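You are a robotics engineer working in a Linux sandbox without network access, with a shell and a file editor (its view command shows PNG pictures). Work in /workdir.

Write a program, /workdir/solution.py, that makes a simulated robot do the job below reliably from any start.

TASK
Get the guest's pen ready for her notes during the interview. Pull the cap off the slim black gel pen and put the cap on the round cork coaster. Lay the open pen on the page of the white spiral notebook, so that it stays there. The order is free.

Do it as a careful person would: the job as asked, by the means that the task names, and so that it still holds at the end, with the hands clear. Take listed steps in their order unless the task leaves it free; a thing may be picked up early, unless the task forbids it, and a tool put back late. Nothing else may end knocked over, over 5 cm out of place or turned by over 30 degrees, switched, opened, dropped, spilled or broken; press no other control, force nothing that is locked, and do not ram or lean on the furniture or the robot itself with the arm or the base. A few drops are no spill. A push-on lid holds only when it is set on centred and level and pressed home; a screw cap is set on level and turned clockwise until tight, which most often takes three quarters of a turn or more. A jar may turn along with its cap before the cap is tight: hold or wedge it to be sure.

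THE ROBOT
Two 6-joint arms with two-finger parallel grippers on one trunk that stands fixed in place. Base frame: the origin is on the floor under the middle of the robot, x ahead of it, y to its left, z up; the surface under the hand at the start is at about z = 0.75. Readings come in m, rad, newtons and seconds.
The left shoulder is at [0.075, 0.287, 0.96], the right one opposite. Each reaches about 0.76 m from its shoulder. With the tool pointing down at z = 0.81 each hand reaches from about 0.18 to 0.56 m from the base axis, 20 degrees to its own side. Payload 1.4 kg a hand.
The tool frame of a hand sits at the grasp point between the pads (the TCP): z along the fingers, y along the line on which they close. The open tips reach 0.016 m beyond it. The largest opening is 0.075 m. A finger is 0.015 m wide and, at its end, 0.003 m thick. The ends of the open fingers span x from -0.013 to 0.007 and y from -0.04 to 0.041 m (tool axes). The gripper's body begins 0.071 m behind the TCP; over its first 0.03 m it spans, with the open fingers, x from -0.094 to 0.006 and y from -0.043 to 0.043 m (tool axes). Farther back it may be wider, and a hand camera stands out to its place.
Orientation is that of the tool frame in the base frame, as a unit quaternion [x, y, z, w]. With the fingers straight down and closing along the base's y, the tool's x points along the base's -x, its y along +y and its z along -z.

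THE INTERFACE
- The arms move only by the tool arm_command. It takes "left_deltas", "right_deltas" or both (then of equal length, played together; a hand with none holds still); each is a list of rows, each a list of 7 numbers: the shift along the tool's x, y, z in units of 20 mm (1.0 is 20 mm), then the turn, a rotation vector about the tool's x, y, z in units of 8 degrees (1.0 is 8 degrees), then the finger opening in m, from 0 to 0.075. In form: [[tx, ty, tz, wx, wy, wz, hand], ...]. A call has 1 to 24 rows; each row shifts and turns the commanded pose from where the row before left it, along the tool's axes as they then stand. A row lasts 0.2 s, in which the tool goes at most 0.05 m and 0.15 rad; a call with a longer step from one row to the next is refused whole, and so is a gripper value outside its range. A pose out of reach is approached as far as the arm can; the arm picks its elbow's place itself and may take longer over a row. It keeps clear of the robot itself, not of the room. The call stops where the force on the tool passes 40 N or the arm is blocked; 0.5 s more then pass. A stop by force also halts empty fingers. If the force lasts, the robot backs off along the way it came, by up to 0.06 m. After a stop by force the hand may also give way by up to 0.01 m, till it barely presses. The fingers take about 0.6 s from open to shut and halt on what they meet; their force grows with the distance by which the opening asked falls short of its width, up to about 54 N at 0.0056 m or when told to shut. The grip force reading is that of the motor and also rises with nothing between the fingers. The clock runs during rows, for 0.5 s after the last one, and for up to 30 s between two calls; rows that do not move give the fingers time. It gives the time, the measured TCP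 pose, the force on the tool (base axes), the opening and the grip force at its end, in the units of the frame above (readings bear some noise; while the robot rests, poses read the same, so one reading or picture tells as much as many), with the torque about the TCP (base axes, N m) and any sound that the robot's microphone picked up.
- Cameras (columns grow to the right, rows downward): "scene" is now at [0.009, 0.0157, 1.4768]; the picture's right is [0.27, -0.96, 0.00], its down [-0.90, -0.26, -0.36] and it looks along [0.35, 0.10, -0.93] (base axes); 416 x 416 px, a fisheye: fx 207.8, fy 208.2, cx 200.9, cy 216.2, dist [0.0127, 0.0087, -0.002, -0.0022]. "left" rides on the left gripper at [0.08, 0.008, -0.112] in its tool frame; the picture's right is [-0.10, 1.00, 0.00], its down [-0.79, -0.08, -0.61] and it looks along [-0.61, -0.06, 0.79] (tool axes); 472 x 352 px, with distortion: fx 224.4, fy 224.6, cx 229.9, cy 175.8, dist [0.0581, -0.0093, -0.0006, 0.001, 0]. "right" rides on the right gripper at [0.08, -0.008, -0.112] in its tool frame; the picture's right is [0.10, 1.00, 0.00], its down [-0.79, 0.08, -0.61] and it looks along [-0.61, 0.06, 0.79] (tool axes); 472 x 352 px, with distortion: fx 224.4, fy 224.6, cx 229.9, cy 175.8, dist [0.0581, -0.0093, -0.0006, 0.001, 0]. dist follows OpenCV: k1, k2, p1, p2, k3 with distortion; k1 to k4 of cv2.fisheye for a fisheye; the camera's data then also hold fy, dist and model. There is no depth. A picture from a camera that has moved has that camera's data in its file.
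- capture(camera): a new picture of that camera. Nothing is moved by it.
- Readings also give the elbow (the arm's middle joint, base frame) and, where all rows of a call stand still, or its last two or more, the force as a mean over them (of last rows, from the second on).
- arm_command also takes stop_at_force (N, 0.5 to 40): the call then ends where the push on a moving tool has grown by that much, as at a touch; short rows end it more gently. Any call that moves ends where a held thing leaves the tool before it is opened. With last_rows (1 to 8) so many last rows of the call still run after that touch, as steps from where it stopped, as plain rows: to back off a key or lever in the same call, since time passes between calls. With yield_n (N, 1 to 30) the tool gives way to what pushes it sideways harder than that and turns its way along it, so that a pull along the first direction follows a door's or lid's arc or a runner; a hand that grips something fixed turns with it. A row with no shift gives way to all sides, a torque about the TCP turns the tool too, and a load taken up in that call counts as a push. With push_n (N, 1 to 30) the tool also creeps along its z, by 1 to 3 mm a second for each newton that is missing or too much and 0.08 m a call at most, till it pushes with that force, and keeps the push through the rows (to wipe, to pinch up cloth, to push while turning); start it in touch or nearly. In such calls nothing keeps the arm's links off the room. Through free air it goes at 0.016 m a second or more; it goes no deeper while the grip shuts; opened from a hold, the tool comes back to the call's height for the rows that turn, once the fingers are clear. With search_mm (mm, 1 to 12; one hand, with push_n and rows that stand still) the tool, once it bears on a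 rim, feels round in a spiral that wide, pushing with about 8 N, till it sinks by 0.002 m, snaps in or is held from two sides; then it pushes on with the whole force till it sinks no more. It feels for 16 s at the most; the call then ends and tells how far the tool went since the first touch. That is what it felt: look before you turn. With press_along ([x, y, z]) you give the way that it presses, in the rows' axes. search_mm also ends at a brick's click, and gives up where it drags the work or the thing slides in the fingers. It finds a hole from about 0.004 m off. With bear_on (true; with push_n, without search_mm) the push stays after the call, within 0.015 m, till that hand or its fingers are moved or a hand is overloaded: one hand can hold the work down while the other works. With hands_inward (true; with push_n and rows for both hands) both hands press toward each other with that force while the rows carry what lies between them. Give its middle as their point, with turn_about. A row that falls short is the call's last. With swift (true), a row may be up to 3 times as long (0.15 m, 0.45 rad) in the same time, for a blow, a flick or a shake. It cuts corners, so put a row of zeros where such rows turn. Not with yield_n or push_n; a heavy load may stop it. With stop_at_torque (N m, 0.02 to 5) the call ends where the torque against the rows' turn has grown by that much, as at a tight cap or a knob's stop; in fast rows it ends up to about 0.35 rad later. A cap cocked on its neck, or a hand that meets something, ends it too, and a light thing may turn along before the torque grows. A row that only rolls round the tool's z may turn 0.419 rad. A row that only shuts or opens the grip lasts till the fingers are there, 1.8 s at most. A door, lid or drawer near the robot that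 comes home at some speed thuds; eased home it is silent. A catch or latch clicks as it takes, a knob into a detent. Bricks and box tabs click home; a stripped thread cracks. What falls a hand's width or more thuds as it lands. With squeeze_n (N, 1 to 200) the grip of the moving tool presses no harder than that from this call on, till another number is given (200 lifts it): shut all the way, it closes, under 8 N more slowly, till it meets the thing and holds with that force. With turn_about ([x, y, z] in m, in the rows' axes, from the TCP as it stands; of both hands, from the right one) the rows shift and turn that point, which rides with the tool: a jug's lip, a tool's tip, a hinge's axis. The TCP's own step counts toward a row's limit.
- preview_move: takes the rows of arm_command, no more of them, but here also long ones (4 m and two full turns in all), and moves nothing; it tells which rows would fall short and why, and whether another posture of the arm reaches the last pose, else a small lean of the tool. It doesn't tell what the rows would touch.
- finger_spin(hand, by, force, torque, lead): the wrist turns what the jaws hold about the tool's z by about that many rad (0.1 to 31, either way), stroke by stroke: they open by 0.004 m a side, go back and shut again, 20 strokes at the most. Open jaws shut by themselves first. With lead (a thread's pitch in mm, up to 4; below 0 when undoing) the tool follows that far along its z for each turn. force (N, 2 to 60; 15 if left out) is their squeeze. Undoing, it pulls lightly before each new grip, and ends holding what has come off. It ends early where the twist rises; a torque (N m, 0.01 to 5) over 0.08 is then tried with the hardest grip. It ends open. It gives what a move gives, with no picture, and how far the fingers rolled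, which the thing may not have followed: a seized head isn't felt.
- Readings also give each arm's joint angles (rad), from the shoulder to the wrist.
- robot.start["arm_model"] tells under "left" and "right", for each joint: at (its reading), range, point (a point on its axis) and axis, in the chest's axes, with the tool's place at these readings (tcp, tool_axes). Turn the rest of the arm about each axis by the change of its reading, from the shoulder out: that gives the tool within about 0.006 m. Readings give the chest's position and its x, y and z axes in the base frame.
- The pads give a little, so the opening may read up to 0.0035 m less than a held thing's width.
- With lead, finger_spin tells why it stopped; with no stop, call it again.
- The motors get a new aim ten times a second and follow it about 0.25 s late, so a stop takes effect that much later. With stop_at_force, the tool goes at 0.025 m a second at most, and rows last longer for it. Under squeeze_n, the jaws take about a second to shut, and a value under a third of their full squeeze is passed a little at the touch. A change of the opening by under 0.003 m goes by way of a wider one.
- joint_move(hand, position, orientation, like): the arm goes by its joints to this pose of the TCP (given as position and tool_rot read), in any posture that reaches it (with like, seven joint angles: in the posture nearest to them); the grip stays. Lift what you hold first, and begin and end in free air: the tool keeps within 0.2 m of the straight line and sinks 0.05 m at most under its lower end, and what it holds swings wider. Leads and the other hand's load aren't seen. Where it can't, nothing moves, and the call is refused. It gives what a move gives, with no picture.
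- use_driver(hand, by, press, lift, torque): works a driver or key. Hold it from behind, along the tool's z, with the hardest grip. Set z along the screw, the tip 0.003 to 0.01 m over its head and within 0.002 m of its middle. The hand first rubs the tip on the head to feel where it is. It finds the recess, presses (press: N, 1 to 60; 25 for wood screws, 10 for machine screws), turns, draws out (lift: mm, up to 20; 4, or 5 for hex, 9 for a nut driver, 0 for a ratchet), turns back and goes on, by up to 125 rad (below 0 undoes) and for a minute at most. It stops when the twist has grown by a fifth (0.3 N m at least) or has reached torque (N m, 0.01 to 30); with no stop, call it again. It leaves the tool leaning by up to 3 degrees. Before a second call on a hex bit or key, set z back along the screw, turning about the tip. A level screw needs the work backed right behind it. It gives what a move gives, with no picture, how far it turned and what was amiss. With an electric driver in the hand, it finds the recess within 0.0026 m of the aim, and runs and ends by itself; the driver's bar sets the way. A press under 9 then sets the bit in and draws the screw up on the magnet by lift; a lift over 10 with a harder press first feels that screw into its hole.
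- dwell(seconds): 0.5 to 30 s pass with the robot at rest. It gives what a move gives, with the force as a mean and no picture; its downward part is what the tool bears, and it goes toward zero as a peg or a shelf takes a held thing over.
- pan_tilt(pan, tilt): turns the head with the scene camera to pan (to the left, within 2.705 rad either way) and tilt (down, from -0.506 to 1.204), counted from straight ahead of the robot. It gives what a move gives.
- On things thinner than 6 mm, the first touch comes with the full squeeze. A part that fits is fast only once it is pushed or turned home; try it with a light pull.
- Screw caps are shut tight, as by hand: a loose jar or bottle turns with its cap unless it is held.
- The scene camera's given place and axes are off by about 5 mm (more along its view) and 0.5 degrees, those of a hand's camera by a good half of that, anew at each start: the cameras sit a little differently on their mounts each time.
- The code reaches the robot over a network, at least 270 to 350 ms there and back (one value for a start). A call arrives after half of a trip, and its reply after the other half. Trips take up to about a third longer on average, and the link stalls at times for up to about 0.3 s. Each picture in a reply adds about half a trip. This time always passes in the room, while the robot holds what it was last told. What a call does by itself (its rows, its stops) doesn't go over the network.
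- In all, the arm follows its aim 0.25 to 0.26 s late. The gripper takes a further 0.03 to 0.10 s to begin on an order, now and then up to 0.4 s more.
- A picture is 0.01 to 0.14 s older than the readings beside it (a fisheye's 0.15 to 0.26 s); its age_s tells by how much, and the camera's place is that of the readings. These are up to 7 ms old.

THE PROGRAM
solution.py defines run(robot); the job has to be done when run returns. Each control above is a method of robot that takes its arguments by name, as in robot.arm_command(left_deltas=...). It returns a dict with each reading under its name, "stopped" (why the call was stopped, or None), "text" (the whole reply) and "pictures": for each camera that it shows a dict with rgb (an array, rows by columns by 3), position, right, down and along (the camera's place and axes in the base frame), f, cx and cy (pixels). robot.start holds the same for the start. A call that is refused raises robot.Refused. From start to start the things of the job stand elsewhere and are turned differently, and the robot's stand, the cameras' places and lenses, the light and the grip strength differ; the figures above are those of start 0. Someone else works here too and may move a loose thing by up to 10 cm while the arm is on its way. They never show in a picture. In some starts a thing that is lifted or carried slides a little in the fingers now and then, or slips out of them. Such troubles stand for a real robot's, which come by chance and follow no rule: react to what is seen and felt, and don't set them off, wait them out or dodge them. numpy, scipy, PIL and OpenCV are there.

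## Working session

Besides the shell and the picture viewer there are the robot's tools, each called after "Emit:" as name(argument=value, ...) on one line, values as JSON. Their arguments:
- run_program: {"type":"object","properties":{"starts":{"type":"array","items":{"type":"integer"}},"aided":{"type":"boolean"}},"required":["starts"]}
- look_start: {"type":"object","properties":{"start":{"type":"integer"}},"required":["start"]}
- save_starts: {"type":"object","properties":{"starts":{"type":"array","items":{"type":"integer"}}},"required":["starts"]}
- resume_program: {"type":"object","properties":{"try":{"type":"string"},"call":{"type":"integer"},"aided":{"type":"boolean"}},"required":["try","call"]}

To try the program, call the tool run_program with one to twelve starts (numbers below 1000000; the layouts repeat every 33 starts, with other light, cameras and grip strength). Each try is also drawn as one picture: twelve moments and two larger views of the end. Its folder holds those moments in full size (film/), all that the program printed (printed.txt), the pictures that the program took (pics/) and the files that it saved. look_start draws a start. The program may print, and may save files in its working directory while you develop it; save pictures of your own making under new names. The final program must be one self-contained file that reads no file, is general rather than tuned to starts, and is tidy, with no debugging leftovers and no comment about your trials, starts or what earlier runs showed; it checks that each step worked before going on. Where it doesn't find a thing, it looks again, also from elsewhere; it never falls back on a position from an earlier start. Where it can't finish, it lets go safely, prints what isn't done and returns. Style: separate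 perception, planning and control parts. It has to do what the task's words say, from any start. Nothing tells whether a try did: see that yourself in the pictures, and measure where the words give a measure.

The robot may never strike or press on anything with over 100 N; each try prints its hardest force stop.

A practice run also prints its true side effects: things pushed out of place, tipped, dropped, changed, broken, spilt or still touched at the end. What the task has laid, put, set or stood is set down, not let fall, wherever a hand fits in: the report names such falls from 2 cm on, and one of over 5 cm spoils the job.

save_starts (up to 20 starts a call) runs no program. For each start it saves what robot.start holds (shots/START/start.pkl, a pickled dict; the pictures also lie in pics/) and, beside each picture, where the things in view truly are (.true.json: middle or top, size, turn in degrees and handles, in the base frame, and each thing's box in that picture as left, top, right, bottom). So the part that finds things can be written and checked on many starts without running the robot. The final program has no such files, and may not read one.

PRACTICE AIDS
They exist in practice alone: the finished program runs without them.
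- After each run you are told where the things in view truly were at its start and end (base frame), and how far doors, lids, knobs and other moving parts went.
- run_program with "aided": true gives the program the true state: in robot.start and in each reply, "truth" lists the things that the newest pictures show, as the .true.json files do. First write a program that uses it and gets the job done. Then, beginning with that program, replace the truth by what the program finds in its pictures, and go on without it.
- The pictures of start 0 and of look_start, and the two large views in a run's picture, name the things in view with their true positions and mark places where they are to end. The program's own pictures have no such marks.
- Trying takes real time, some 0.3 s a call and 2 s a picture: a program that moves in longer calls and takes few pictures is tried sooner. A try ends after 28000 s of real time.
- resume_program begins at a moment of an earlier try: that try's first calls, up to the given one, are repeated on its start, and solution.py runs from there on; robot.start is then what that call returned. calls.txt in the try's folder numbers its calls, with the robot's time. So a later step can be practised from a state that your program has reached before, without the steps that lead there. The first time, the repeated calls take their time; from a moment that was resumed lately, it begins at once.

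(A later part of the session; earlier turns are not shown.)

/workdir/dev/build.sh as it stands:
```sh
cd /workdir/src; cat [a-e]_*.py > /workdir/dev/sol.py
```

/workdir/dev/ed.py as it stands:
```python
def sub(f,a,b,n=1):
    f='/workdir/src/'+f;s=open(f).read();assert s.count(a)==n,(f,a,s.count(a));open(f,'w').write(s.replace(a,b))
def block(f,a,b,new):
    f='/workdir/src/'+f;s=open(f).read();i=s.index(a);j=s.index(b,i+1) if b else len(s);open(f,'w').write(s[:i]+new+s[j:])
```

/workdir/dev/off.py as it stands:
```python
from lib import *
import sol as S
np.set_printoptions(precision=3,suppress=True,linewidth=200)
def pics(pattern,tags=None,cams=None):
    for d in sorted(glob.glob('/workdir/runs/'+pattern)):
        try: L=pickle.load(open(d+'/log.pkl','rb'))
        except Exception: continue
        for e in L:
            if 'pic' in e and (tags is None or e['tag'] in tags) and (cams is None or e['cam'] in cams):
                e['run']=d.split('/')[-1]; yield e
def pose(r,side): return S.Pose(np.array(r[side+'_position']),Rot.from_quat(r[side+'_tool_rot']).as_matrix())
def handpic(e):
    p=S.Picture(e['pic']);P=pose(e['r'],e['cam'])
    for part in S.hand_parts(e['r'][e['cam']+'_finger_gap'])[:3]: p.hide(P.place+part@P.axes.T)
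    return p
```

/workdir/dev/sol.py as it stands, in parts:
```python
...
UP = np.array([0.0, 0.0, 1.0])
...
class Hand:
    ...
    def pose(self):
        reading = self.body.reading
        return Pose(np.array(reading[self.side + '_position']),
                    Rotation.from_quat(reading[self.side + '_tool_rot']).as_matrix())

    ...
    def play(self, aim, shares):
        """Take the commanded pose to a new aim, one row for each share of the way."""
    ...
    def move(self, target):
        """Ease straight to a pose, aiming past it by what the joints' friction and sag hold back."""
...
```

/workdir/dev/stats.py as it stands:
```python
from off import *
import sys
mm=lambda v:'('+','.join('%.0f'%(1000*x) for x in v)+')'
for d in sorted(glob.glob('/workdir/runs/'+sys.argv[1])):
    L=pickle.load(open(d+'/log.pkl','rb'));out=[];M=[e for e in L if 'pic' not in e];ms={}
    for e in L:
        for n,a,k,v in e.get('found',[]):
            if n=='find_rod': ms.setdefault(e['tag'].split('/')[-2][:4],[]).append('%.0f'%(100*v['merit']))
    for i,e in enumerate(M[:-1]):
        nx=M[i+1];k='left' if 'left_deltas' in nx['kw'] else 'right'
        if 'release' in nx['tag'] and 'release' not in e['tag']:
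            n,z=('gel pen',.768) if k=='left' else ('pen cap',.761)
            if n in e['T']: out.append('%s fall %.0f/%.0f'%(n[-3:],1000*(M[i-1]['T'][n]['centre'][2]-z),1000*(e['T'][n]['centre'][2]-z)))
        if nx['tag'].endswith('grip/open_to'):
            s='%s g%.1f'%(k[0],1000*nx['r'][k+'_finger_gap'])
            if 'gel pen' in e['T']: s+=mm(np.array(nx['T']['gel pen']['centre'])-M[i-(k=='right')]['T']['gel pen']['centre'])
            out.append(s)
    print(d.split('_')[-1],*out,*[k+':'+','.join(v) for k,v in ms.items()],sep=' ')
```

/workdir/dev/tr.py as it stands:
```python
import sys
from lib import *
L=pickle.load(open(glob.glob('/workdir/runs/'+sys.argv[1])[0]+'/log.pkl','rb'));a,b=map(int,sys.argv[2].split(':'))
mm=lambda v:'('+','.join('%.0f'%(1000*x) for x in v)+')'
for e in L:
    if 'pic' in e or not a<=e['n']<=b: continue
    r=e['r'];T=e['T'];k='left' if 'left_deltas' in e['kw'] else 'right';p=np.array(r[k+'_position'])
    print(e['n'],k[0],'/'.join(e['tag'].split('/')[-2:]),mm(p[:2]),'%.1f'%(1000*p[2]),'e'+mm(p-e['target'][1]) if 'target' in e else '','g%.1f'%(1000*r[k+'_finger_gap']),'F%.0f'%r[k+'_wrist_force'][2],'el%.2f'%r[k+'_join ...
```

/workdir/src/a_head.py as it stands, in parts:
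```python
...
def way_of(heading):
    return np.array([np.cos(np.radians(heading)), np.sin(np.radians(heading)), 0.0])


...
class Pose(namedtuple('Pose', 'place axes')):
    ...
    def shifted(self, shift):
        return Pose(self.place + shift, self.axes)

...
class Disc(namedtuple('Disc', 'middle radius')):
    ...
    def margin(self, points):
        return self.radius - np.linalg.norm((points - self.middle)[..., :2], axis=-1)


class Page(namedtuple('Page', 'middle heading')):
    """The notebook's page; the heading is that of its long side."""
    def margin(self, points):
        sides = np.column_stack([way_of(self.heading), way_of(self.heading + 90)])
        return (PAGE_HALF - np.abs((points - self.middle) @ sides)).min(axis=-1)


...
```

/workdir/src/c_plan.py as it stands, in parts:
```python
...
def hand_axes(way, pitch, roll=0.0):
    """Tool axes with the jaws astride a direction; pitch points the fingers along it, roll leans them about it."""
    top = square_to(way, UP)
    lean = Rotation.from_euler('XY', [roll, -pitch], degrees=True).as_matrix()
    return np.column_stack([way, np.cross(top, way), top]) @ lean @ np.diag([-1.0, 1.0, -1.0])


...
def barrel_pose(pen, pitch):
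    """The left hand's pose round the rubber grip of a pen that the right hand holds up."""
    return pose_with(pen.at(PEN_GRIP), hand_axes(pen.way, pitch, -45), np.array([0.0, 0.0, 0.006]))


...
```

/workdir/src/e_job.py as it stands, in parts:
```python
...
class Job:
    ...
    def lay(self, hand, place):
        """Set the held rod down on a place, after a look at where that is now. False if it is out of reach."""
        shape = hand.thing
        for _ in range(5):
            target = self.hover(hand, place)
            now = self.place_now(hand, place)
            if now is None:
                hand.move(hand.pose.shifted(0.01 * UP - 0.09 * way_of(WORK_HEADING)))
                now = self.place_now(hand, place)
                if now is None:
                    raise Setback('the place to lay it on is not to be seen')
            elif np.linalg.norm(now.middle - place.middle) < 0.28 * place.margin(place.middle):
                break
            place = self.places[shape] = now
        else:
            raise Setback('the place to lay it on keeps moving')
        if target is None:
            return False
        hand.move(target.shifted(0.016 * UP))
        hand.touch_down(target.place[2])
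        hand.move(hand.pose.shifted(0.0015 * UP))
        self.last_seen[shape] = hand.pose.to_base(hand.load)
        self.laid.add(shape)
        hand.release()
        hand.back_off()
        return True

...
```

View /workdir/m.png

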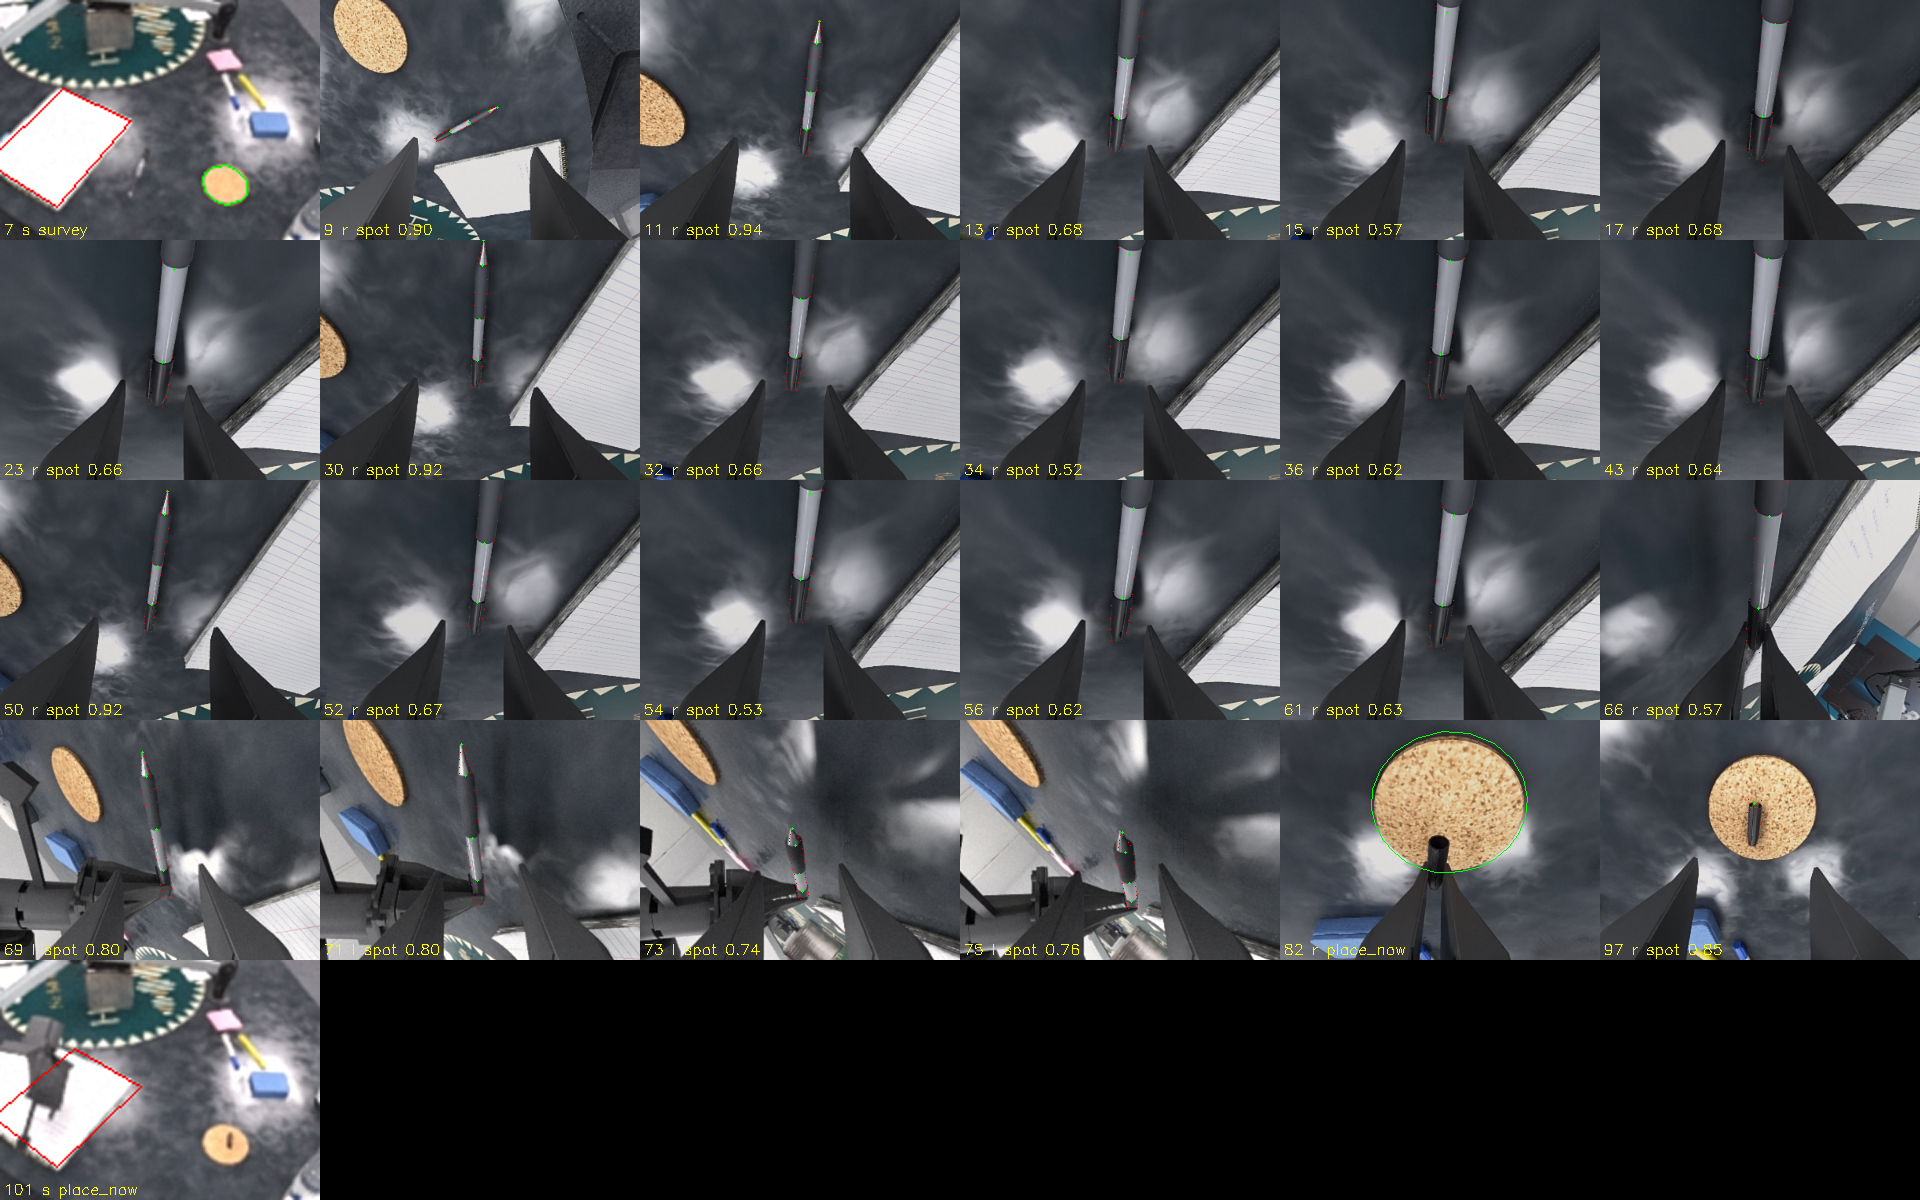

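```bash
cd /workdir; for s in 8 26 12; do python dev/tr.py 010_start$s 50:95 "gel pen,notebook" | grep ' l ' | head -17; echo; done; python - <<'E'
import pickle
L=pickle.load(open('/workdir/runs/010_start8/log.pkl','rb'))
for k,v in L[-1]['T'].items(): print(v)
E
```

```text
62 l hover/move (586,86) 807.7 e(-1,-0,-2) g10.2 F0 el0.76 pen(599,81,805) 
64 l lay/move (587,87) 795.9 e(-1,1,0) g10.2 F1 el0.76 pen(599,82,793) 
65 l lay/touch_down (587,87) 791.1  g10.2 F2 el0.77 pen(600,82,788) 
66 l lay/touch_down (587,87) 787.9  g10.2 F0 el0.78 pen(599,82,785) 
67 l lay/touch_down (587,87) 782.6  g10.2 F1 el0.79 pen(600,82,779) 
68 l lay/touch_down (587,87) 780.6  g10.2 F3 el0.79 pen(600,82,778) 
69 l lay/touch_down (587,87) 780.3  g10.2 F5 el0.79 pen(600,82,778) 
70 l lay/touch_down (587,87) 780.1  g10.2 F5 el0.79 pen(600,82,778) 
71 l lay/touch_down (587,87) 780.4  g10.2 F4 el0.79 pen(600,82,778) 
72 l lay/move (589,85) 789.4 e(2,-2,8) g10.2 F-1 el0.77 pen(602,81,785) 
73 l release/open_to (589,86) 789.1  g15.4 F1 el0.77 pen(601,79,768) 
74 l release/open_to (589,86) 789.2  g30.4 F0 el0.77 pen(601,79,768) 
75 l back_off/move (567,96) 847.8 e(-2,2,-7) g30.4 F0 el0.90 pen(601,79,768) 
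76 l travel/move (560,99) 877.4 e(0,-0,-4) g74.9 F-1 el0.90 pen(601,79,768) 
78 l travel/move (524,121) 885.3 e(-1,-0,-2) g74.9 F0 el0.94 pen(601,79,768) 
80 l travel/move (563,98) 884.2 e(3,-1,3) g74.9 F-0 el0.88 pen(601,79,768) 
82 l go_high/move (432,150) 1032.4 e(1,-1,2) g74.9 F-0 el0.99 pen(601,79,768) 

63 l hover/move (625,78) 810.8 e(-0,-1,1) g9.7 F0 el0.67 pen(628,86,802) 
65 l lay/move (623,81) 787.3 e(-2,2,-9) g9.6 F-0 el0.73 pen(626,87,779) 
66 l lay/touch_down (624,80) 787.2  g9.6 F1 el0.73 pen(627,86,779) 
67 l lay/touch_down (624,80) 786.6  g9.6 F3 el0.73 pen(627,86,779) 
68 l lay/touch_down (624,80) 786.5  g9.6 F4 el0.74 pen(627,86,778) 
69 l lay/touch_down (624,80) 786.8  g9.6 F2 el0.74 pen(627,86,779) 
70 l lay/move (626,79) 793.2 e(2,-1,5) g9.6 F-0 el0.72 pen(629,86,783) 
71 l release/open_to (625,79) 791.1  g14.6 F-1 el0.73 pen(628,87,768) 
72 l release/open_to (625,79) 793.4  g29.6 F-1 el0.73 pen(628,87,768) 
73 l back_off/move (598,92) 852.1 e(-0,0,-3) g29.6 F0 el0.95 pen(628,87,768) 
74 l travel/move (590,94) 880.6 e(0,-1,4) g75.0 F-1 el0.76 pen(628,87,768) 
76 l go_high/move (434,155) 1032.2 e(1,-0,2) g75.0 F1 el0.98 pen(628,87,768) 
77 l go_high/move (289,492) 1028.7 e(-1,-0,-1) g75.0 F-2 el1.40 pen(628,87,768) 

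61 l hover/move (610,44) 809.6 e(-1,-0,-0) g9.7 F-1 el0.68 pen(623,37,808) 
63 l lay/move (611,45) 797.1 e(0,0,1) g9.7 F2 el0.73 pen(624,37,797) 
64 l lay/touch_down (609,46) 791.1  g9.7 F1 el0.75 pen(623,38,791) 
65 l lay/touch_down (610,46) 786.7  g9.7 F1 el0.75 pen(623,37,787) 
66 l lay/touch_down (610,45) 783.8  g9.7 F1 el0.76 pen(624,37,784) 
67 l lay/touch_down (611,45) 780.5  g9.7 F2 el0.76 pen(624,37,780) 
68 l lay/touch_down (611,45) 778.5  g9.7 F4 el0.77 pen(624,37,779) 
69 l lay/touch_down (612,45) 778.1  g9.7 F3 el0.77 pen(625,37,779) 
70 l lay/touch_down (614,44) 777.7  g9.7 F5 el0.77 pen(627,36,779) 
71 l lay/touch_down (614,44) 778.1  g9.7 F4 el0.77 pen(627,36,779) 
72 l lay/move (614,43) 781.7 e(0,-1,2) g9.7 F-0 el0.75 pen(627,36,781) 
73 l release/open_to (614,43) 782.1  g14.9 F0 el0.74 pen(627,36,768) 
74 l release/open_to (613,43) 782.1  g29.8 F-1 el0.75 pen(627,36,768) 
75 l back_off/move (583,57) 834.7 e(-4,1,-9) g29.8 F-1 el1.01 pen(627,36,768) 
76 l back_off/move (554,71) 891.7 e(-3,2,-5) g29.8 F-2 el1.12 pen(627,36,768) 
77 l travel/move (579,58) 879.9 e(1,-1,3) g75.0 F-2 el0.75 pen(627,36,768) 
79 l go_high/move (424,132) 1029.1 e(1,1,-1) g75.0 F-2 el1.00 pen(627,36,768) 

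{'name': 'gel pen', 'centre': [0.601, 0.079, 0.768], 'size': [0.012, 0.012, 0.116], 'yaw': 63.0, 'tilt': 91, 'foot_top_z': [0.76, 0.777]}
{'name': 'coaster', 'centre': [0.432, -0.281, 0.753], 'size': [0.1, 0.1, 0.006], 'yaw': -10.0, 'tilt': 0, 'foot_top_z': [0.75, 0.756]}
{'name': 'spiral notebook', 'centre': [0.601, 0.077, 0.761], 'size': [0.236, 0.296, 0.023], 'yaw': 45.0, 'tilt': 0, 'foot_top_z': [0.75, 0.773]}
{'name': 'lid', 'centre': [0.24, -0.38, 0.96], 'size': [0.032, 0.032, 0.013], 'yaw': 20.0, 'tilt': 0, 'foot_top_z': [0.953, 0.966]}
{'name': 'water bottle', 'centre': [0.24, -0.38, 0.856], 'size': [0.064, 0.064, 0.213], 'yaw': 20.0, 'tilt': 0, 'foot_top_z': [0.75, 0.963]}
{'name': 'pen cap', 'centre': [0.442, -0.279, 0.761], 'size': [0.014, 0.012, 0.028], 'yaw': -114.0, 'tilt': 90, 'foot_top_z': [0.753, 0.769]}
{'name': 'tall glass', 'centre': [0.31, -0.48, 0.825], 'size': [0.064, 0.062, 0.15], 'yaw': 0.0, 'tilt': 0, 'foot_top_z': [0.75, 0.9]}
{'name': 'guest pop screen', 'centre': [0.716, 0.331, 1.06], 'handles': [[0.69, 0.344, 1.04]], 'moves': 'turns', 'axis': [0.66, -0.34, -0.67], 'pivot': [0.747, 0.315, 1.067], 'now': -0.0, 'shut_open': [0.0, 150.0]}
{'name': 'guest microphone', 'centre': [0.786, 0.294, 0.982], 'size': [0.05, 0.05, 0.174], 'yaw': -28.0, 'tilt': 132, 'foot_top_z': [0.905, 1.06]}
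{'name': 'dial', 'centre': [0.47, -0.57, 0.798], 'moves': 'turns', 'axis': [0.0, 0.0, -1.0], 'pivot': [0.47, -0.57, 0.789], 'now': 0.0, 'shut_open': [0.0, 355.0]}
{'name': 'kitchen timer', 'centre': [0.47, -0.57, 0.767], 'size': [0.062, 0.062, 0.034], 'yaw': 10.0, 'tilt': 0, 'foot_top_z': [0.75, 0.784]}
{'name': 'sponge', 'centre': [0.55, -0.44, 0.766], 'corners': [[0.528, -0.391, 0.753], [0.513, -0.479, 0.753], [0.572, -0.489, 0.767], [0.587, -0.401, 0.779]], 'top_z': 0.782}
{'name': 'highlighter cap', 'centre': [0.634, -0.454, 0.759], 'size': [0.018, 0.016, 0.042], 'yaw': 98.0, 'tilt': 90, 'foot_top_z': [0.748, 0.77]}
{'name': 'mug', 'centre': [0.32, -0.64, 0.797], 'size': [0.116, 0.078, 0.095], 'yaw': -160.0, 'tilt': 0, 'foot_top_z': [0.75, 0.845], 'handles': [[0.27, -0.658, 0.805]]}
{'name': 'marker pen cap', 'centre': [0.643, -0.385, 0.759], 'size': [0.018, 0.016, 0.042], 'yaw': 85.0, 'tilt': 90, 'foot_top_z': [0.748, 0.77]}
{'name': 'marker pen', 'centre': [0.69, -0.39, 0.758], 'size': [0.016, 0.016, 0.12], 'yaw': 85.0, 'tilt': 90, 'foot_top_z': [0.747, 0.769]}
{'name': 'guest boom forearm', 'centre': [0.831, 0.101, 0.947], 'handles': [[0.834, 0.083, 0.956]], 'moves': 'turns', 'axis': [0.98, 0.17, 0.0], 'pivot': [0.856, -0.025, 1.005], 'now': -0.0, 'shut_open': [0.0, 45.0]}
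{'name': 'guest boom arm', 'centre': [0.884, -0.19, 0.948], 'handles': [[0.881, -0.165, 0.957]], 'moves': 'turns', 'axis': [0.98, 0.17, 0.0], 'pivot': [0.93, -0.445, 0.861], 'now': -0.0, 'shut_open': [0.0, 45.0]}
{'name': 'highlighter', 'centre': [0.681, -0.448, 0.758], 'size': [0.016, 0.016, 0.12], 'yaw': 98.0, 'tilt': 90, 'foot_top_z': [0.747, 0.769]}
{'name': 'sticky notes', 'centre': [0.815, -0.42, 0.755], 'size': [0.076, 0.076, 0.01], 'yaw': 6.0, 'tilt': 0, 'foot_top_z': [0.75, 0.76]}
{'name': 'guest microphone lead', 'centre': [0.871, 0.187, 0.892], 'corners': [[0.883, 0.243, 0.882], [0.816, 0.158, 0.885], [0.819, 0.156, 0.903], [0.908, 0.21, 0.864]], 'top_z': 0.922}
{'name': 'guest shock mount', 'centre': [0.802, 0.272, 0.954], 'moves': 'turns', 'axis': [-0.18, 0.89, -0.41], 'pivot': [0.813, 0.19, 0.906], 'now': -0.0, 'shut_open': [0.0, 20.0]}
{'name': 'square pot', 'centre': [0.993, -0.126, 0.815], 'size': [0.133, 0.133, 0.131], 'yaw': -13.0, 'tilt': 0, 'foot_top_z': [0.75, 0.881]}
{'name': 'guest microphone plug', 'centre': [0.861, 0.254, 0.905], 'size': [0.019, 0.021, 0.068], 'yaw': -28.0, 'tilt': 132, 'foot_top_z': [0.875, 0.935]}
```

```bash
cd /workdir/dev; python - <<'E'
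from ed import *
sub('e_job.py',"        hand.move(hand.pose.shifted(0.0015 * UP))\n","        hand.play(hand.aim.shifted(0.007 * UP), [0.5, 1])\n")
sub('c_plan.py',"hand_axes(pen.way, pitch, -45), np.array([0.0, 0.0, 0.006]))","hand_axes(pen.way, pitch, -45))")
E
sh build.sh; cat /workdir/solution.py
```

```text
import sys; sys.path.insert(0,'/workdir/dev')
import harness
def run(robot): harness.go(robot)
```

Emit:
run_program(starts=[29,14,21,10,9,13,15,16,18,20], aided=true)

```text
start 29: the program ran to its end; ended at 185 s after 82 calls; force stops 0; side effects: none; picture: runs/011_start29/film.png
truly, at the start (base frame, m): gel pen middle [0.57, -0.089, 0.755], turned -120.0 degrees; coaster middle [0.685, -0.212, 0.753], turned -81.0 degrees; spiral notebook middle [0.701, 0.077, 0.761], turned 45.0 degrees; water bottle middle [0.34, -0.38, 0.856], turned 20.0 degrees; pen cap middle [0.632, -0.126, 0.756], turned -120.0 degrees; sponge middle [0.65, -0.44, 0.766]
truly, at the end (base frame, m): gel pen middle [0.664, 0.092, 0.768], turned -108.0 degrees; coaster middle [0.688, -0.212, 0.753], turned -82.0 degrees; spiral notebook middle [0.701, 0.077, 0.761], turned 45.0 degrees; lid middle [0.34, -0.38, 0.96], turned 20.0 degrees; water bottle middle [0.34, -0.38, 0.856], turned 20.0 degrees; tall glass middle [0.41, -0.48, 0.825], turned 0.0 degrees; mug middle [0.42, -0.64, 0.797], turned -160.0 degrees; dial middle [0.57, -0.57, 0.798], turned to 0.0 degrees (shut 0.0, open 355.0); kitchen timer middle [0.57, -0.57, 0.767], turned 10.0 degrees
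truly, parts that move: dial turns from 0 (shut) to 355 (open) degrees: 0 at the start, 0 to 0 on the way, 0 at the end; guest boom arm turns from 0 (shut) to 45 (open) degrees: -0 at the start, -0 to -0 on the way, -0 at the end; guest boom forearm turns from 0 (shut) to 45 (open) degrees: -0 at the start, -0 to -0 on the way, -0 at the end; guest shock mount turns from 0 (shut) to 20 (open) degrees: -0 at the start, -0 to -0 on the way, -0 at the end; guest microphone clamp slides from -2 (shut) to 3 (open) mm: -0 at the start, -0 to -0 on the way, -0 at the end; guest pop screen turns from 0 (shut) to 150 (open) degrees: -0 at the start, -0 to -0 on the way, -0 at the end
Done.
calls 82 t 184 cpu 14

start 14: the program ran to its end; ended at 191 s after 87 calls; force stops 0; side effects: none; picture: runs/011_start14/film.png
truly, at the start (base frame, m): gel pen middle [0.52, -0.189, 0.755], turned -120.0 degrees; coaster middle [0.685, -0.308, 0.753], turned -135.0 degrees; spiral notebook middle [0.651, -0.023, 0.761], turned 45.0 degrees; pen cap middle [0.582, -0.226, 0.756], turned -120.0 degrees; water bottle middle [0.29, -0.48, 0.856], turned 20.0 degrees
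truly, at the end (base frame, m): gel pen middle [0.603, -0.013, 0.768], turned -116.0 degrees; coaster middle [0.685, -0.308, 0.753], turned -135.0 degrees; spiral notebook middle [0.651, -0.022, 0.761], turned 45.0 degrees; lid middle [0.29, -0.48, 0.96], turned 20.0 degrees; water bottle middle [0.29, -0.48, 0.856], turned 20.0 degrees; tall glass middle [0.36, -0.58, 0.825], turned 0.0 degrees; mug middle [0.37, -0.74, 0.797], turned -160.0 degrees; dial middle [0.52, -0.67, 0.798], turned to 0.0 degrees (shut 0.0, open 355.0); kitchen timer middle [0.52, -0.67, 0.767], turned 10.0 degrees; sponge middle [0.6, -0.54, 0.766]
truly, parts that move: dial turns from 0 (shut) to 355 (open) degrees: 0 at the start, 0 to 0 on the way, 0 at the end; guest boom forearm turns from 0 (shut) to 45 (open) degrees: -0 at the start, -0 to -0 on the way, -0 at the end; guest boom arm turns from 0 (shut) to 45 (open) degrees: -0 at the start, -0 to -0 on the way, -0 at the end; guest shock mount turns from 0 (shut) to 20 (open) degrees: -0 at the start, -0 to -0 on the way, -0 at the end; guest microphone clamp slides from -2 (shut) to 3 (open) mm: -0 at the start, -0 to -0 on the way, -0 at the end; guest pop screen turns from 0 (shut) to 150 (open) degrees: -0 at the start, -0 to -0 on the way, -0 at the end; guest boom swivel turns from 0 (shut) to 40 (open) degrees: -0 at the start, -0 to -0 on the way, -0 at the end
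Done.
calls 87 t 191 cpu 15

start 21: the program ran to its end; ended at 186 s after 83 calls; force stops 0; side effects: none; picture: runs/011_start21/film.png
truly, at the start (base frame, m): gel pen middle [0.57, -0.189, 0.755], turned -120.0 degrees; coaster middle [0.678, -0.39, 0.753], turned 7.0 degrees; spiral notebook middle [0.701, -0.023, 0.761], turned 45.0 degrees; water bottle middle [0.34, -0.48, 0.856], turned 20.0 degrees; pen cap middle [0.632, -0.226, 0.756], turned -120.0 degrees
truly, at the end (base frame, m): gel pen middle [0.617, -0.008, 0.768], turned -100.0 degrees; coaster middle [0.681, -0.39, 0.753], turned 6.0 degrees; spiral notebook middle [0.701, -0.022, 0.761], turned 45.0 degrees; lid middle [0.34, -0.48, 0.96], turned 20.0 degrees; water bottle middle [0.34, -0.48, 0.856], turned 20.0 degrees; tall glass middle [0.41, -0.58, 0.825], turned 0.0 degrees; mug middle [0.42, -0.74, 0.797], turned -160.0 degrees; dial middle [0.57, -0.67, 0.798], turned to 0.0 degrees (shut 0.0, open 355.0); kitchen timer middle [0.57, -0.67, 0.767], turned 10.0 degrees
truly, parts that move: dial turns from 0 (shut) to 355 (open) degrees: 0 at the start, 0 to 0 on the way, 0 at the end; guest boom forearm turns from 0 (shut) to 45 (open) degrees: -0 at the start, -0 to -0 on the way, -0 at the end; guest boom arm turns from 0 (shut) to 45 (open) degrees: -0 at the start, -0 to -0 on the way, -0 at the end; guest shock mount turns from 0 (shut) to 20 (open) degrees: -0 at the start, -0 to -0 on the way, -0 at the end; guest microphone clamp slides from -2 (shut) to 3 (open) mm: -0 at the start, -0 to -0 on the way, -0 at the end; guest pop screen turns from 0 (shut) to 150 (open) degrees: -0 at the start, -0 to -0 on the way, -0 at the end
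Done.
calls 83 t 186 cpu 16

start 10: the program ran to its end; ended at 184 s after 81 calls; force stops 0; side effects: none; picture: runs/011_start10/film.png
truly, at the start (base frame, m): gel pen middle [0.52, -0.089, 0.755], turned -120.0 degrees; coaster middle [0.513, -0.317, 0.753], turned 2.0 degrees; spiral notebook middle [0.651, 0.077, 0.761], turned 45.0 degrees; water bottle middle [0.29, -0.38, 0.856], turned 20.0 degrees; pen cap middle [0.582, -0.126, 0.756], turned -120.0 degrees; sponge middle [0.6, -0.44, 0.766]; marker pen cap middle [0.693, -0.385, 0.759], turned 85.0 degrees
truly, at the end (base frame, m): gel pen middle [0.632, 0.092, 0.768], turned -113.0 degrees; coaster middle [0.516, -0.317, 0.753], turned 2.0 degrees; spiral notebook middle [0.651, 0.077, 0.761], turned 45.0 degrees; lid middle [0.29, -0.38, 0.96], turned 20.0 degrees; water bottle middle [0.29, -0.38, 0.856], turned 20.0 degrees; tall glass middle [0.36, -0.48, 0.825], turned 0.0 degrees; mug middle [0.37, -0.64, 0.797], turned -160.0 degrees; dial middle [0.52, -0.57, 0.798], turned to 0.0 degrees (shut 0.0, open 355.0); kitchen timer middle [0.52, -0.57, 0.767], turned 10.0 degrees; pen cap middle [0.528, -0.311, 0.762], turned -112.0 degrees; sponge middle [0.6, -0.44, 0.766]
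truly, parts that move: guest pop screen turns from 0 (shut) to 150 (open) degrees: -0 at the start, -0 to -0 on the way, -0 at the end; dial turns from 0 (shut) to 355 (open) degrees: 0 at the start, 0 to 0 on the way, 0 at the end; guest boom forearm turns from 0 (shut) to 45 (open) degrees: -0 at the start, -0 to -0 on the way, -0 at the end; guest boom arm turns from 0 (shut) to 45 (open) degrees: -0 at the start, -0 to -0 on the way, -0 at the end; guest shock mount turns from 0 (shut) to 20 (open) degrees: -0 at the start, -0 to -0 on the way, -0 at the end; guest microphone clamp slides from -2 (shut) to 3 (open) mm: -0 at the start, -0 to -0 on the way, -0 at the end
Done.
calls 81 t 183 cpu 13

start 9: the program ran to its end; ended at 183 s after 83 calls; force stops 0; side effects: none; picture: runs/011_start9/film.png
truly, at the start (base frame, m): gel pen middle [0.47, -0.139, 0.755], turned -120.0 degrees; coaster middle [0.631, -0.239, 0.753], turned 77.0 degrees; spiral notebook middle [0.601, 0.027, 0.761], turned 45.0 degrees; pen cap middle [0.532, -0.176, 0.756], turned -120.0 degrees; water bottle middle [0.24, -0.43, 0.856], turned 20.0 degrees; sponge middle [0.55, -0.49, 0.766]; marker pen cap middle [0.643, -0.435, 0.759], turned 85.0 degrees
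truly, at the end (base frame, m): gel pen middle [0.596, 0.031, 0.768], turned -117.0 degrees; coaster middle [0.629, -0.243, 0.753], turned 77.0 degrees; spiral notebook middle [0.601, 0.027, 0.761], turned 45.0 degrees; lid middle [0.24, -0.43, 0.96], turned 20.0 degrees; water bottle middle [0.24, -0.43, 0.856], turned 20.0 degrees; tall glass middle [0.31, -0.53, 0.825], turned 0.0 degrees; mug middle [0.32, -0.69, 0.797], turned -160.0 degrees; dial middle [0.47, -0.62, 0.798], turned to 0.0 degrees (shut 0.0, open 355.0); kitchen timer middle [0.47, -0.62, 0.767], turned 10.0 degrees; sponge middle [0.55, -0.49, 0.766]; highlighter cap middle [0.634, -0.504, 0.759], turned 98.0 degrees; marker pen cap middle [0.643, -0.435, 0.759], turned 85.0 degrees
truly, parts that move: guest pop screen turns from 0 (shut) to 150 (open) degrees: -0 at the start, -0 to -0 on the way, -0 at the end; dial turns from 0 (shut) to 355 (open) degrees: 0 at the start, 0 to 0 on the way, 0 at the end; guest boom forearm turns from 0 (shut) to 45 (open) degrees: -0 at the start, -0 to -0 on the way, -0 at the end; guest boom arm turns from 0 (shut) to 45 (open) degrees: -0 at the start, -0 to -0 on the way, -0 at the end; guest shock mount turns from 0 (shut) to 20 (open) degrees: -0 at the start, -0 to -0 on the way, -0 at the end; guest microphone clamp slides from -2 (shut) to 3 (open) mm: -0 at the start, -0 to -0 on the way, -0 at the end
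Done.
calls 83 t 182 cpu 14

start 13: the program ran to its end; ended at 186 s after 86 calls; force stops 0; side effects: none; picture: runs/011_start13/film.png
truly, at the start (base frame, m): gel pen middle [0.52, -0.139, 0.755], turned -120.0 degrees; coaster middle [0.559, -0.333, 0.753], turned -121.0 degrees; spiral notebook middle [0.651, 0.027, 0.761], turned 45.0 degrees; water bottle middle [0.29, -0.43, 0.856], turned 20.0 degrees; pen cap middle [0.582, -0.176, 0.756], turned -120.0 degrees; tall glass middle [0.36, -0.53, 0.825], turned 0.0 degrees; sponge middle [0.6, -0.49, 0.766]
truly, at the end (base frame, m): gel pen middle [0.636, 0.023, 0.768], turned -118.0 degrees; coaster middle [0.559, -0.332, 0.753], turned -121.0 degrees; spiral notebook middle [0.651, 0.027, 0.761], turned 45.0 degrees; lid middle [0.29, -0.43, 0.96], turned 20.0 degrees; water bottle middle [0.29, -0.43, 0.856], turned 20.0 degrees; tall glass middle [0.36, -0.53, 0.825], turned 0.0 degrees; mug middle [0.37, -0.69, 0.797], turned -160.0 degrees; dial middle [0.52, -0.62, 0.798], turned to 0.0 degrees (shut 0.0, open 355.0); kitchen timer middle [0.52, -0.62, 0.767], turned 10.0 degrees; sponge middle [0.6, -0.49, 0.766]; pen cap middle [0.563, -0.331, 0.762], turned -116.0 degrees
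truly, parts that move: dial turns from 0 (shut) to 355 (open) degrees: 0 at the start, 0 to 0 on the way, 0 at the end; guest boom forearm turns from 0 (shut) to 45 (open) degrees: -0 at the start, -0 to -0 on the way, -0 at the end; guest boom arm turns from 0 (shut) to 45 (open) degrees: -0 at the start, -0 to -0 on the way, -0 at the end; guest shock mount turns from 0 (shut) to 20 (open) degrees: -0 at the start, -0 to -0 on the way, -0 at the end; guest microphone clamp slides from -2 (shut) to 3 (open) mm: -0 at the start, -0 to -0 on the way, -0 at the end; guest pop screen turns from 0 (shut) to 150 (open) degrees: -0 at the start, -0 to -0 on the way, -0 at the end
Done.
calls 86 t 185 cpu 13

start 15: the program ran to its end; ended at 185 s after 86 calls; force stops 0; side effects: none; picture: runs/011_start15/film.png
truly, at the start (base frame, m): gel pen middle [0.47, -0.189, 0.755], turned -120.0 degrees; coaster middle [0.466, -0.394, 0.753], turned 1.0 degrees; spiral notebook middle [0.601, -0.023, 0.761], turned 45.0 degrees; water bottle middle [0.24, -0.48, 0.856], turned 20.0 degrees; pen cap middle [0.532, -0.226, 0.756], turned -120.0 degrees; guest pop screen middle [0.716, 0.231, 1.06], turned to -0.0 degrees (shut 0.0, open 150.0)
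truly, at the end (base frame, m): gel pen middle [0.59, -0.034, 0.768], turned -126.0 degrees; coaster middle [0.467, -0.392, 0.753], turned 1.0 degrees; spiral notebook middle [0.601, -0.024, 0.761], turned 45.0 degrees; lid middle [0.24, -0.48, 0.96], turned 20.0 degrees; water bottle middle [0.24, -0.48, 0.856], turned 20.0 degrees; tall glass middle [0.31, -0.58, 0.825], turned 0.0 degrees; pen cap middle [0.471, -0.394, 0.762], turned -118.0 degrees; dial middle [0.47, -0.67, 0.798], turned to 0.0 degrees (shut 0.0, open 355.0); mug middle [0.32, -0.74, 0.797], turned -160.0 degrees; kitchen timer middle [0.47, -0.67, 0.767], turned 10.0 degrees; sponge middle [0.55, -0.54, 0.766]; highlighter cap middle [0.634, -0.554, 0.759], turned 98.0 degrees; marker pen cap middle [0.643, -0.485, 0.759], turned 85.0 degrees
truly, parts that move: guest pop screen turns from 0 (shut) to 150 (open) degrees: -0 at the start, -0 to -0 on the way, -0 at the end; dial turns from 0 (shut) to 355 (open) degrees: 0 at the start, 0 to 0 on the way, 0 at the end; guest boom forearm turns from 0 (shut) to 45 (open) degrees: -0 at the start, -0 to -0 on the way, -0 at the end; guest boom arm turns from 0 (shut) to 45 (open) degrees: -0 at the start, -0 to -0 on the way, -0 at the end; guest shock mount turns from 0 (shut) to 20 (open) degrees: -0 at the start, -0 to -0 on the way, -0 at the end
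Done.
calls 86 t 184 cpu 13

start 16: the program ran to its end; ended at 181 s after 84 calls; force stops 0; side effects: none; picture: runs/011_start16/film.png
truly, at the start (base frame, m): gel pen middle [0.52, -0.189, 0.755], turned -120.0 degrees; coaster middle [0.604, -0.383, 0.753], turned 75.0 degrees; spiral notebook middle [0.651, -0.023, 0.761], turned 45.0 degrees; lid middle [0.29, -0.48, 0.96], turned 20.0 degrees; water bottle middle [0.29, -0.48, 0.856], turned 20.0 degrees; pen cap middle [0.582, -0.226, 0.756], turned -120.0 degrees; tall glass middle [0.36, -0.58, 0.825], turned 0.0 degrees
truly, at the end (base frame, m): gel pen middle [0.61, -0.012, 0.768], turned -114.0 degrees; coaster middle [0.605, -0.383, 0.753], turned 75.0 degrees; spiral notebook middle [0.651, -0.023, 0.761], turned 45.0 degrees; lid middle [0.29, -0.48, 0.96], turned 20.0 degrees; water bottle middle [0.29, -0.48, 0.856], turned 20.0 degrees; tall glass middle [0.36, -0.58, 0.825], turned 0.0 degrees; mug middle [0.37, -0.74, 0.797], turned -160.0 degrees; dial middle [0.52, -0.67, 0.798], turned to 0.0 degrees (shut 0.0, open 355.0); kitchen timer middle [0.52, -0.67, 0.767], turned 10.0 degrees; sponge middle [0.6, -0.54, 0.766]; pen cap middle [0.599, -0.384, 0.762], turned -115.0 degrees
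truly, parts that move: dial turns from 0 (shut) to 355 (open) degrees: 0 at the start, 0 to 0 on the way, 0 at the end; guest boom forearm turns from 0 (shut) to 45 (open) degrees: -0 at the start, -0 to -0 on the way, -0 at the end; guest boom arm turns from 0 (shut) to 45 (open) degrees: -0 at the start, -0 to -0 on the way, -0 at the end; guest shock mount turns from 0 (shut) to 20 (open) degrees: -0 at the start, -0 to -0 on the way, -0 at the end; guest microphone clamp slides from -2 (shut) to 3 (open) mm: -0 at the start, -0 to -0 on the way, -0 at the end; guest pop screen turns from 0 (shut) to 150 (open) degrees: -0 at the start, -0 to -0 on the way, -0 at the end
Done.
calls 84 t 181 cpu 15

start 18: the program ran to its end; ended at 192 s after 87 calls; force stops 0; side effects: none; picture: runs/011_start18/film.png
truly, at the start (base frame, m): gel pen middle [0.47, -0.189, 0.755], turned -120.0 degrees; coaster middle [0.392, -0.38, 0.753], turned -35.0 degrees; spiral notebook middle [0.601, -0.023, 0.761], turned 45.0 degrees; pen cap middle [0.532, -0.226, 0.756], turned -120.0 degrees; water bottle middle [0.24, -0.48, 0.856], turned 20.0 degrees; sponge middle [0.55, -0.54, 0.766]
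truly, at the end (base frame, m): gel pen middle [0.573, -0.028, 0.768], turned -115.0 degrees; coaster middle [0.391, -0.383, 0.753], turned -36.0 degrees; spiral notebook middle [0.601, -0.022, 0.761], turned 45.0 degrees; lid middle [0.24, -0.48, 0.96], turned 20.0 degrees; water bottle middle [0.24, -0.48, 0.856], turned 20.0 degrees; tall glass middle [0.31, -0.58, 0.825], turned 0.0 degrees; pen cap middle [0.388, -0.377, 0.762], turned -116.0 degrees; dial middle [0.47, -0.67, 0.798], turned to 0.0 degrees (shut 0.0, open 355.0); mug middle [0.32, -0.74, 0.797], turned -160.0 degrees; kitchen timer middle [0.47, -0.67, 0.767], turned 10.0 degrees; sponge middle [0.55, -0.54, 0.766]; highlighter cap middle [0.634, -0.554, 0.759], turned 98.0 degrees; marker pen cap middle [0.643, -0.485, 0.759], turned 85.0 degrees
truly, parts that move: dial turns from 0 (shut) to 355 (open) degrees: 0 at the start, 0 to 0 on the way, 0 at the end; guest boom forearm turns from 0 (shut) to 45 (open) degrees: -0 at the start, -0 to -0 on the way, -0 at the end; guest boom arm turns from 0 (shut) to 45 (open) degrees: -0 at the start, -0 to -0 on the way, -0 at the end; guest shock mount turns from 0 (shut) to 20 (open) degrees: -0 at the start, -0 to -0 on the way, -0 at the end; guest microphone clamp slides from -2 (shut) to 3 (open) mm: -0 at the start, -0 to -0 on the way, -0 at the end; guest pop screen turns from 0 (shut) to 150 (open) degrees: -0 at the start, -0 to -0 on the way, -0 at the end
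Done.
calls 87 t 191 cpu 13

start 20: the program ran to its end; ended at 186 s after 82 calls; force stops 0; side effects: none; picture: runs/011_start20/film.png
truly, at the start (base frame, m): gel pen middle [0.47, -0.189, 0.755], turned -120.0 degrees; coaster middle [0.57, -0.348, 0.753], turned -172.0 degrees; spiral notebook middle [0.601, -0.023, 0.761], turned 45.0 degrees; lid middle [0.24, -0.48, 0.96], turned 20.0 degrees; water bottle middle [0.24, -0.48, 0.856], turned 20.0 degrees; tall glass middle [0.31, -0.58, 0.825], turned 0.0 degrees; mug middle [0.32, -0.74, 0.797], turned -160.0 degrees; kitchen timer middle [0.47, -0.67, 0.767], turned 10.0 degrees; sponge middle [0.55, -0.54, 0.766]
truly, at the end (base frame, m): gel pen middle [0.612, -0.029, 0.768], turned -122.0 degrees; coaster middle [0.569, -0.348, 0.753], turned -172.0 degrees; spiral notebook middle [0.601, -0.023, 0.761], turned 45.0 degrees; lid middle [0.24, -0.48, 0.96], turned 20.0 degrees; water bottle middle [0.24, -0.48, 0.856], turned 20.0 degrees; tall glass middle [0.31, -0.58, 0.825], turned 0.0 degrees; dial middle [0.47, -0.67, 0.798], turned to 0.0 degrees (shut 0.0, open 355.0); mug middle [0.32, -0.74, 0.797], turned -160.0 degrees; kitchen timer middle [0.47, -0.67, 0.767], turned 10.0 degrees; sponge middle [0.55, -0.54, 0.766]; pen cap middle [0.578, -0.349, 0.762], turned -115.0 degrees; highlighter cap middle [0.634, -0.554, 0.759], turned 98.0 degrees; marker pen cap middle [0.643, -0.485, 0.759], turned 85.0 degrees
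truly, parts that move: dial turns from 0 (shut) to 355 (open) degrees: 0 at the start, 0 to 0 on the way, 0 at the end; guest boom forearm turns from 0 (shut) to 45 (open) degrees: -0 at the start, -0 to -0 on the way, -0 at the end; guest boom arm turns from 0 (shut) to 45 (open) degrees: -0 at the start, -0 to -0 on the way, -0 at the end; guest shock mount turns from 0 (shut) to 20 (open) degrees: -0 at the start, -0 to -0 on the way, -0 at the end; guest pop screen turns from 0 (shut) to 150 (open) degrees: -0 at the start, -0 to -0 on the way, -0 at the end
Done.
calls 82 t 185 cpu 13
```

```bash
cd /workdir; python dev/stats.py '011*'; cat > dev/final.py <<'E'
from off import *
import sys
for d in sorted(glob.glob('/workdir/runs/'+sys.argv[1])):
    L=pickle.load(open(d+'/log.pkl','rb'));T=L[-1]['T']
    c=lambda n:np.array(T[n]['centre'])
    try:
        pg=S.Page(c('spiral notebook'),T['spiral notebook']['yaw']+90);w=S.way_of(T['gel pen']['yaw']+90)
        print(d.split('_')[-1],'cap off centre %.0f z %.0f'%(1000*np.linalg.norm((c('pen cap')-c('coaster'))[:2]),1000*c('pen cap')[2]),'pen margin %.0f z %.0f'%(1000*pg.margin(c('gel pen')+np.outer([-.06,.06],w)).min(),1000*c('gel pen')[2]))
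    except KeyError as e: print(d,e)
E
python dev/final.py '011*'
```

```text
start10 r g12.6(1,2,1) l g9.6(0,1,-1) cap fall 2/2 pen fall 17/18 gues:64 insp:84,95,48 foll:57,54,64,65 hold:46 take:77,79,65,43
start13 r g12.5(0,-1,1) l g10.1(0,1,0) cap fall 2/2 pen fall 10/10 gues:84 insp:91,104,65 foll:69,55,66,66 hold:58 take:71,72,70,77
start14 r g12.5(1,0,1) l g9.6(0,1,-2) cap fall 5/5 pen fall 15/15 gues:78 insp:90,104,65 foll:70,45,67,65 hold:61 take:75,75,52,69
start15 r g13.0(3,5,1) l g9.7(0,0,0) cap fall 3/3 pen fall 5/5 gues:87 insp:92,107,56 foll:68,48,65,62 hold:57 take:76,78,76,80
start16 r g12.4(0,0,0) l g9.9(1,0,0) cap fall 2/2 pen fall 10/10 gues:85 insp:94,108,65 foll:70,55,67,66 hold:60 take:78,77,69,72
start18 r g12.9(2,4,1) l g10.1(0,-1,1) cap fall 2/2 pen fall 10/10 gues:81 insp:91,103,64 foll:68,48,64,63 hold:54 take:75,78,54,73
start20 r g12.9(2,3,0) l g9.7(0,-1,1) cap fall 1/1 pen fall 6/6 gues:76 insp:87,97,56 foll:66,48,64,61 hold:60 take:79,66,58,55
start21 r g12.4(2,0,0) l g10.1(0,-1,0) cap fall 5/5 pen fall 8/8 gues:49,88 insp:92,97,64 foll:58,65,57,60 hold:35 take:73,78,49,54
start29 r g11.9(3,3,1) l g9.4(0,-2,2) cap fall 3/3 pen fall 2/2 gues:82 insp:89,83,65 foll:57,58,62,64 hold:56 take:79,85,80,45
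start9 r g13.0(2,3,1) l g9.9(0,-1,0) cap fall 4/4 pen fall 10/10 gues:86 insp:92,110,66 foll:68,53,63,63 hold:50 take:74,72,74,72
start10 cap off centre 13 z 762 pen margin 60 z 768
start13 cap off centre 4 z 762 pen margin 74 z 768
start14 cap off centre 11 z 763 pen margin 43 z 768
start15 cap off centre 4 z 762 pen margin 80 z 768
start16 cap off centre 6 z 762 pen margin 47 z 768
start18 cap off centre 7 z 762 pen margin 60 z 768
start20 cap off centre 9 z 762 pen margin 70 z 768
start21 cap off centre 1 z 762 pen margin 21 z 768
start29 cap off centre 24 z 763 pen margin 50 z 768
start9 cap off centre 16 z 762 pen margin 77 z 768
```

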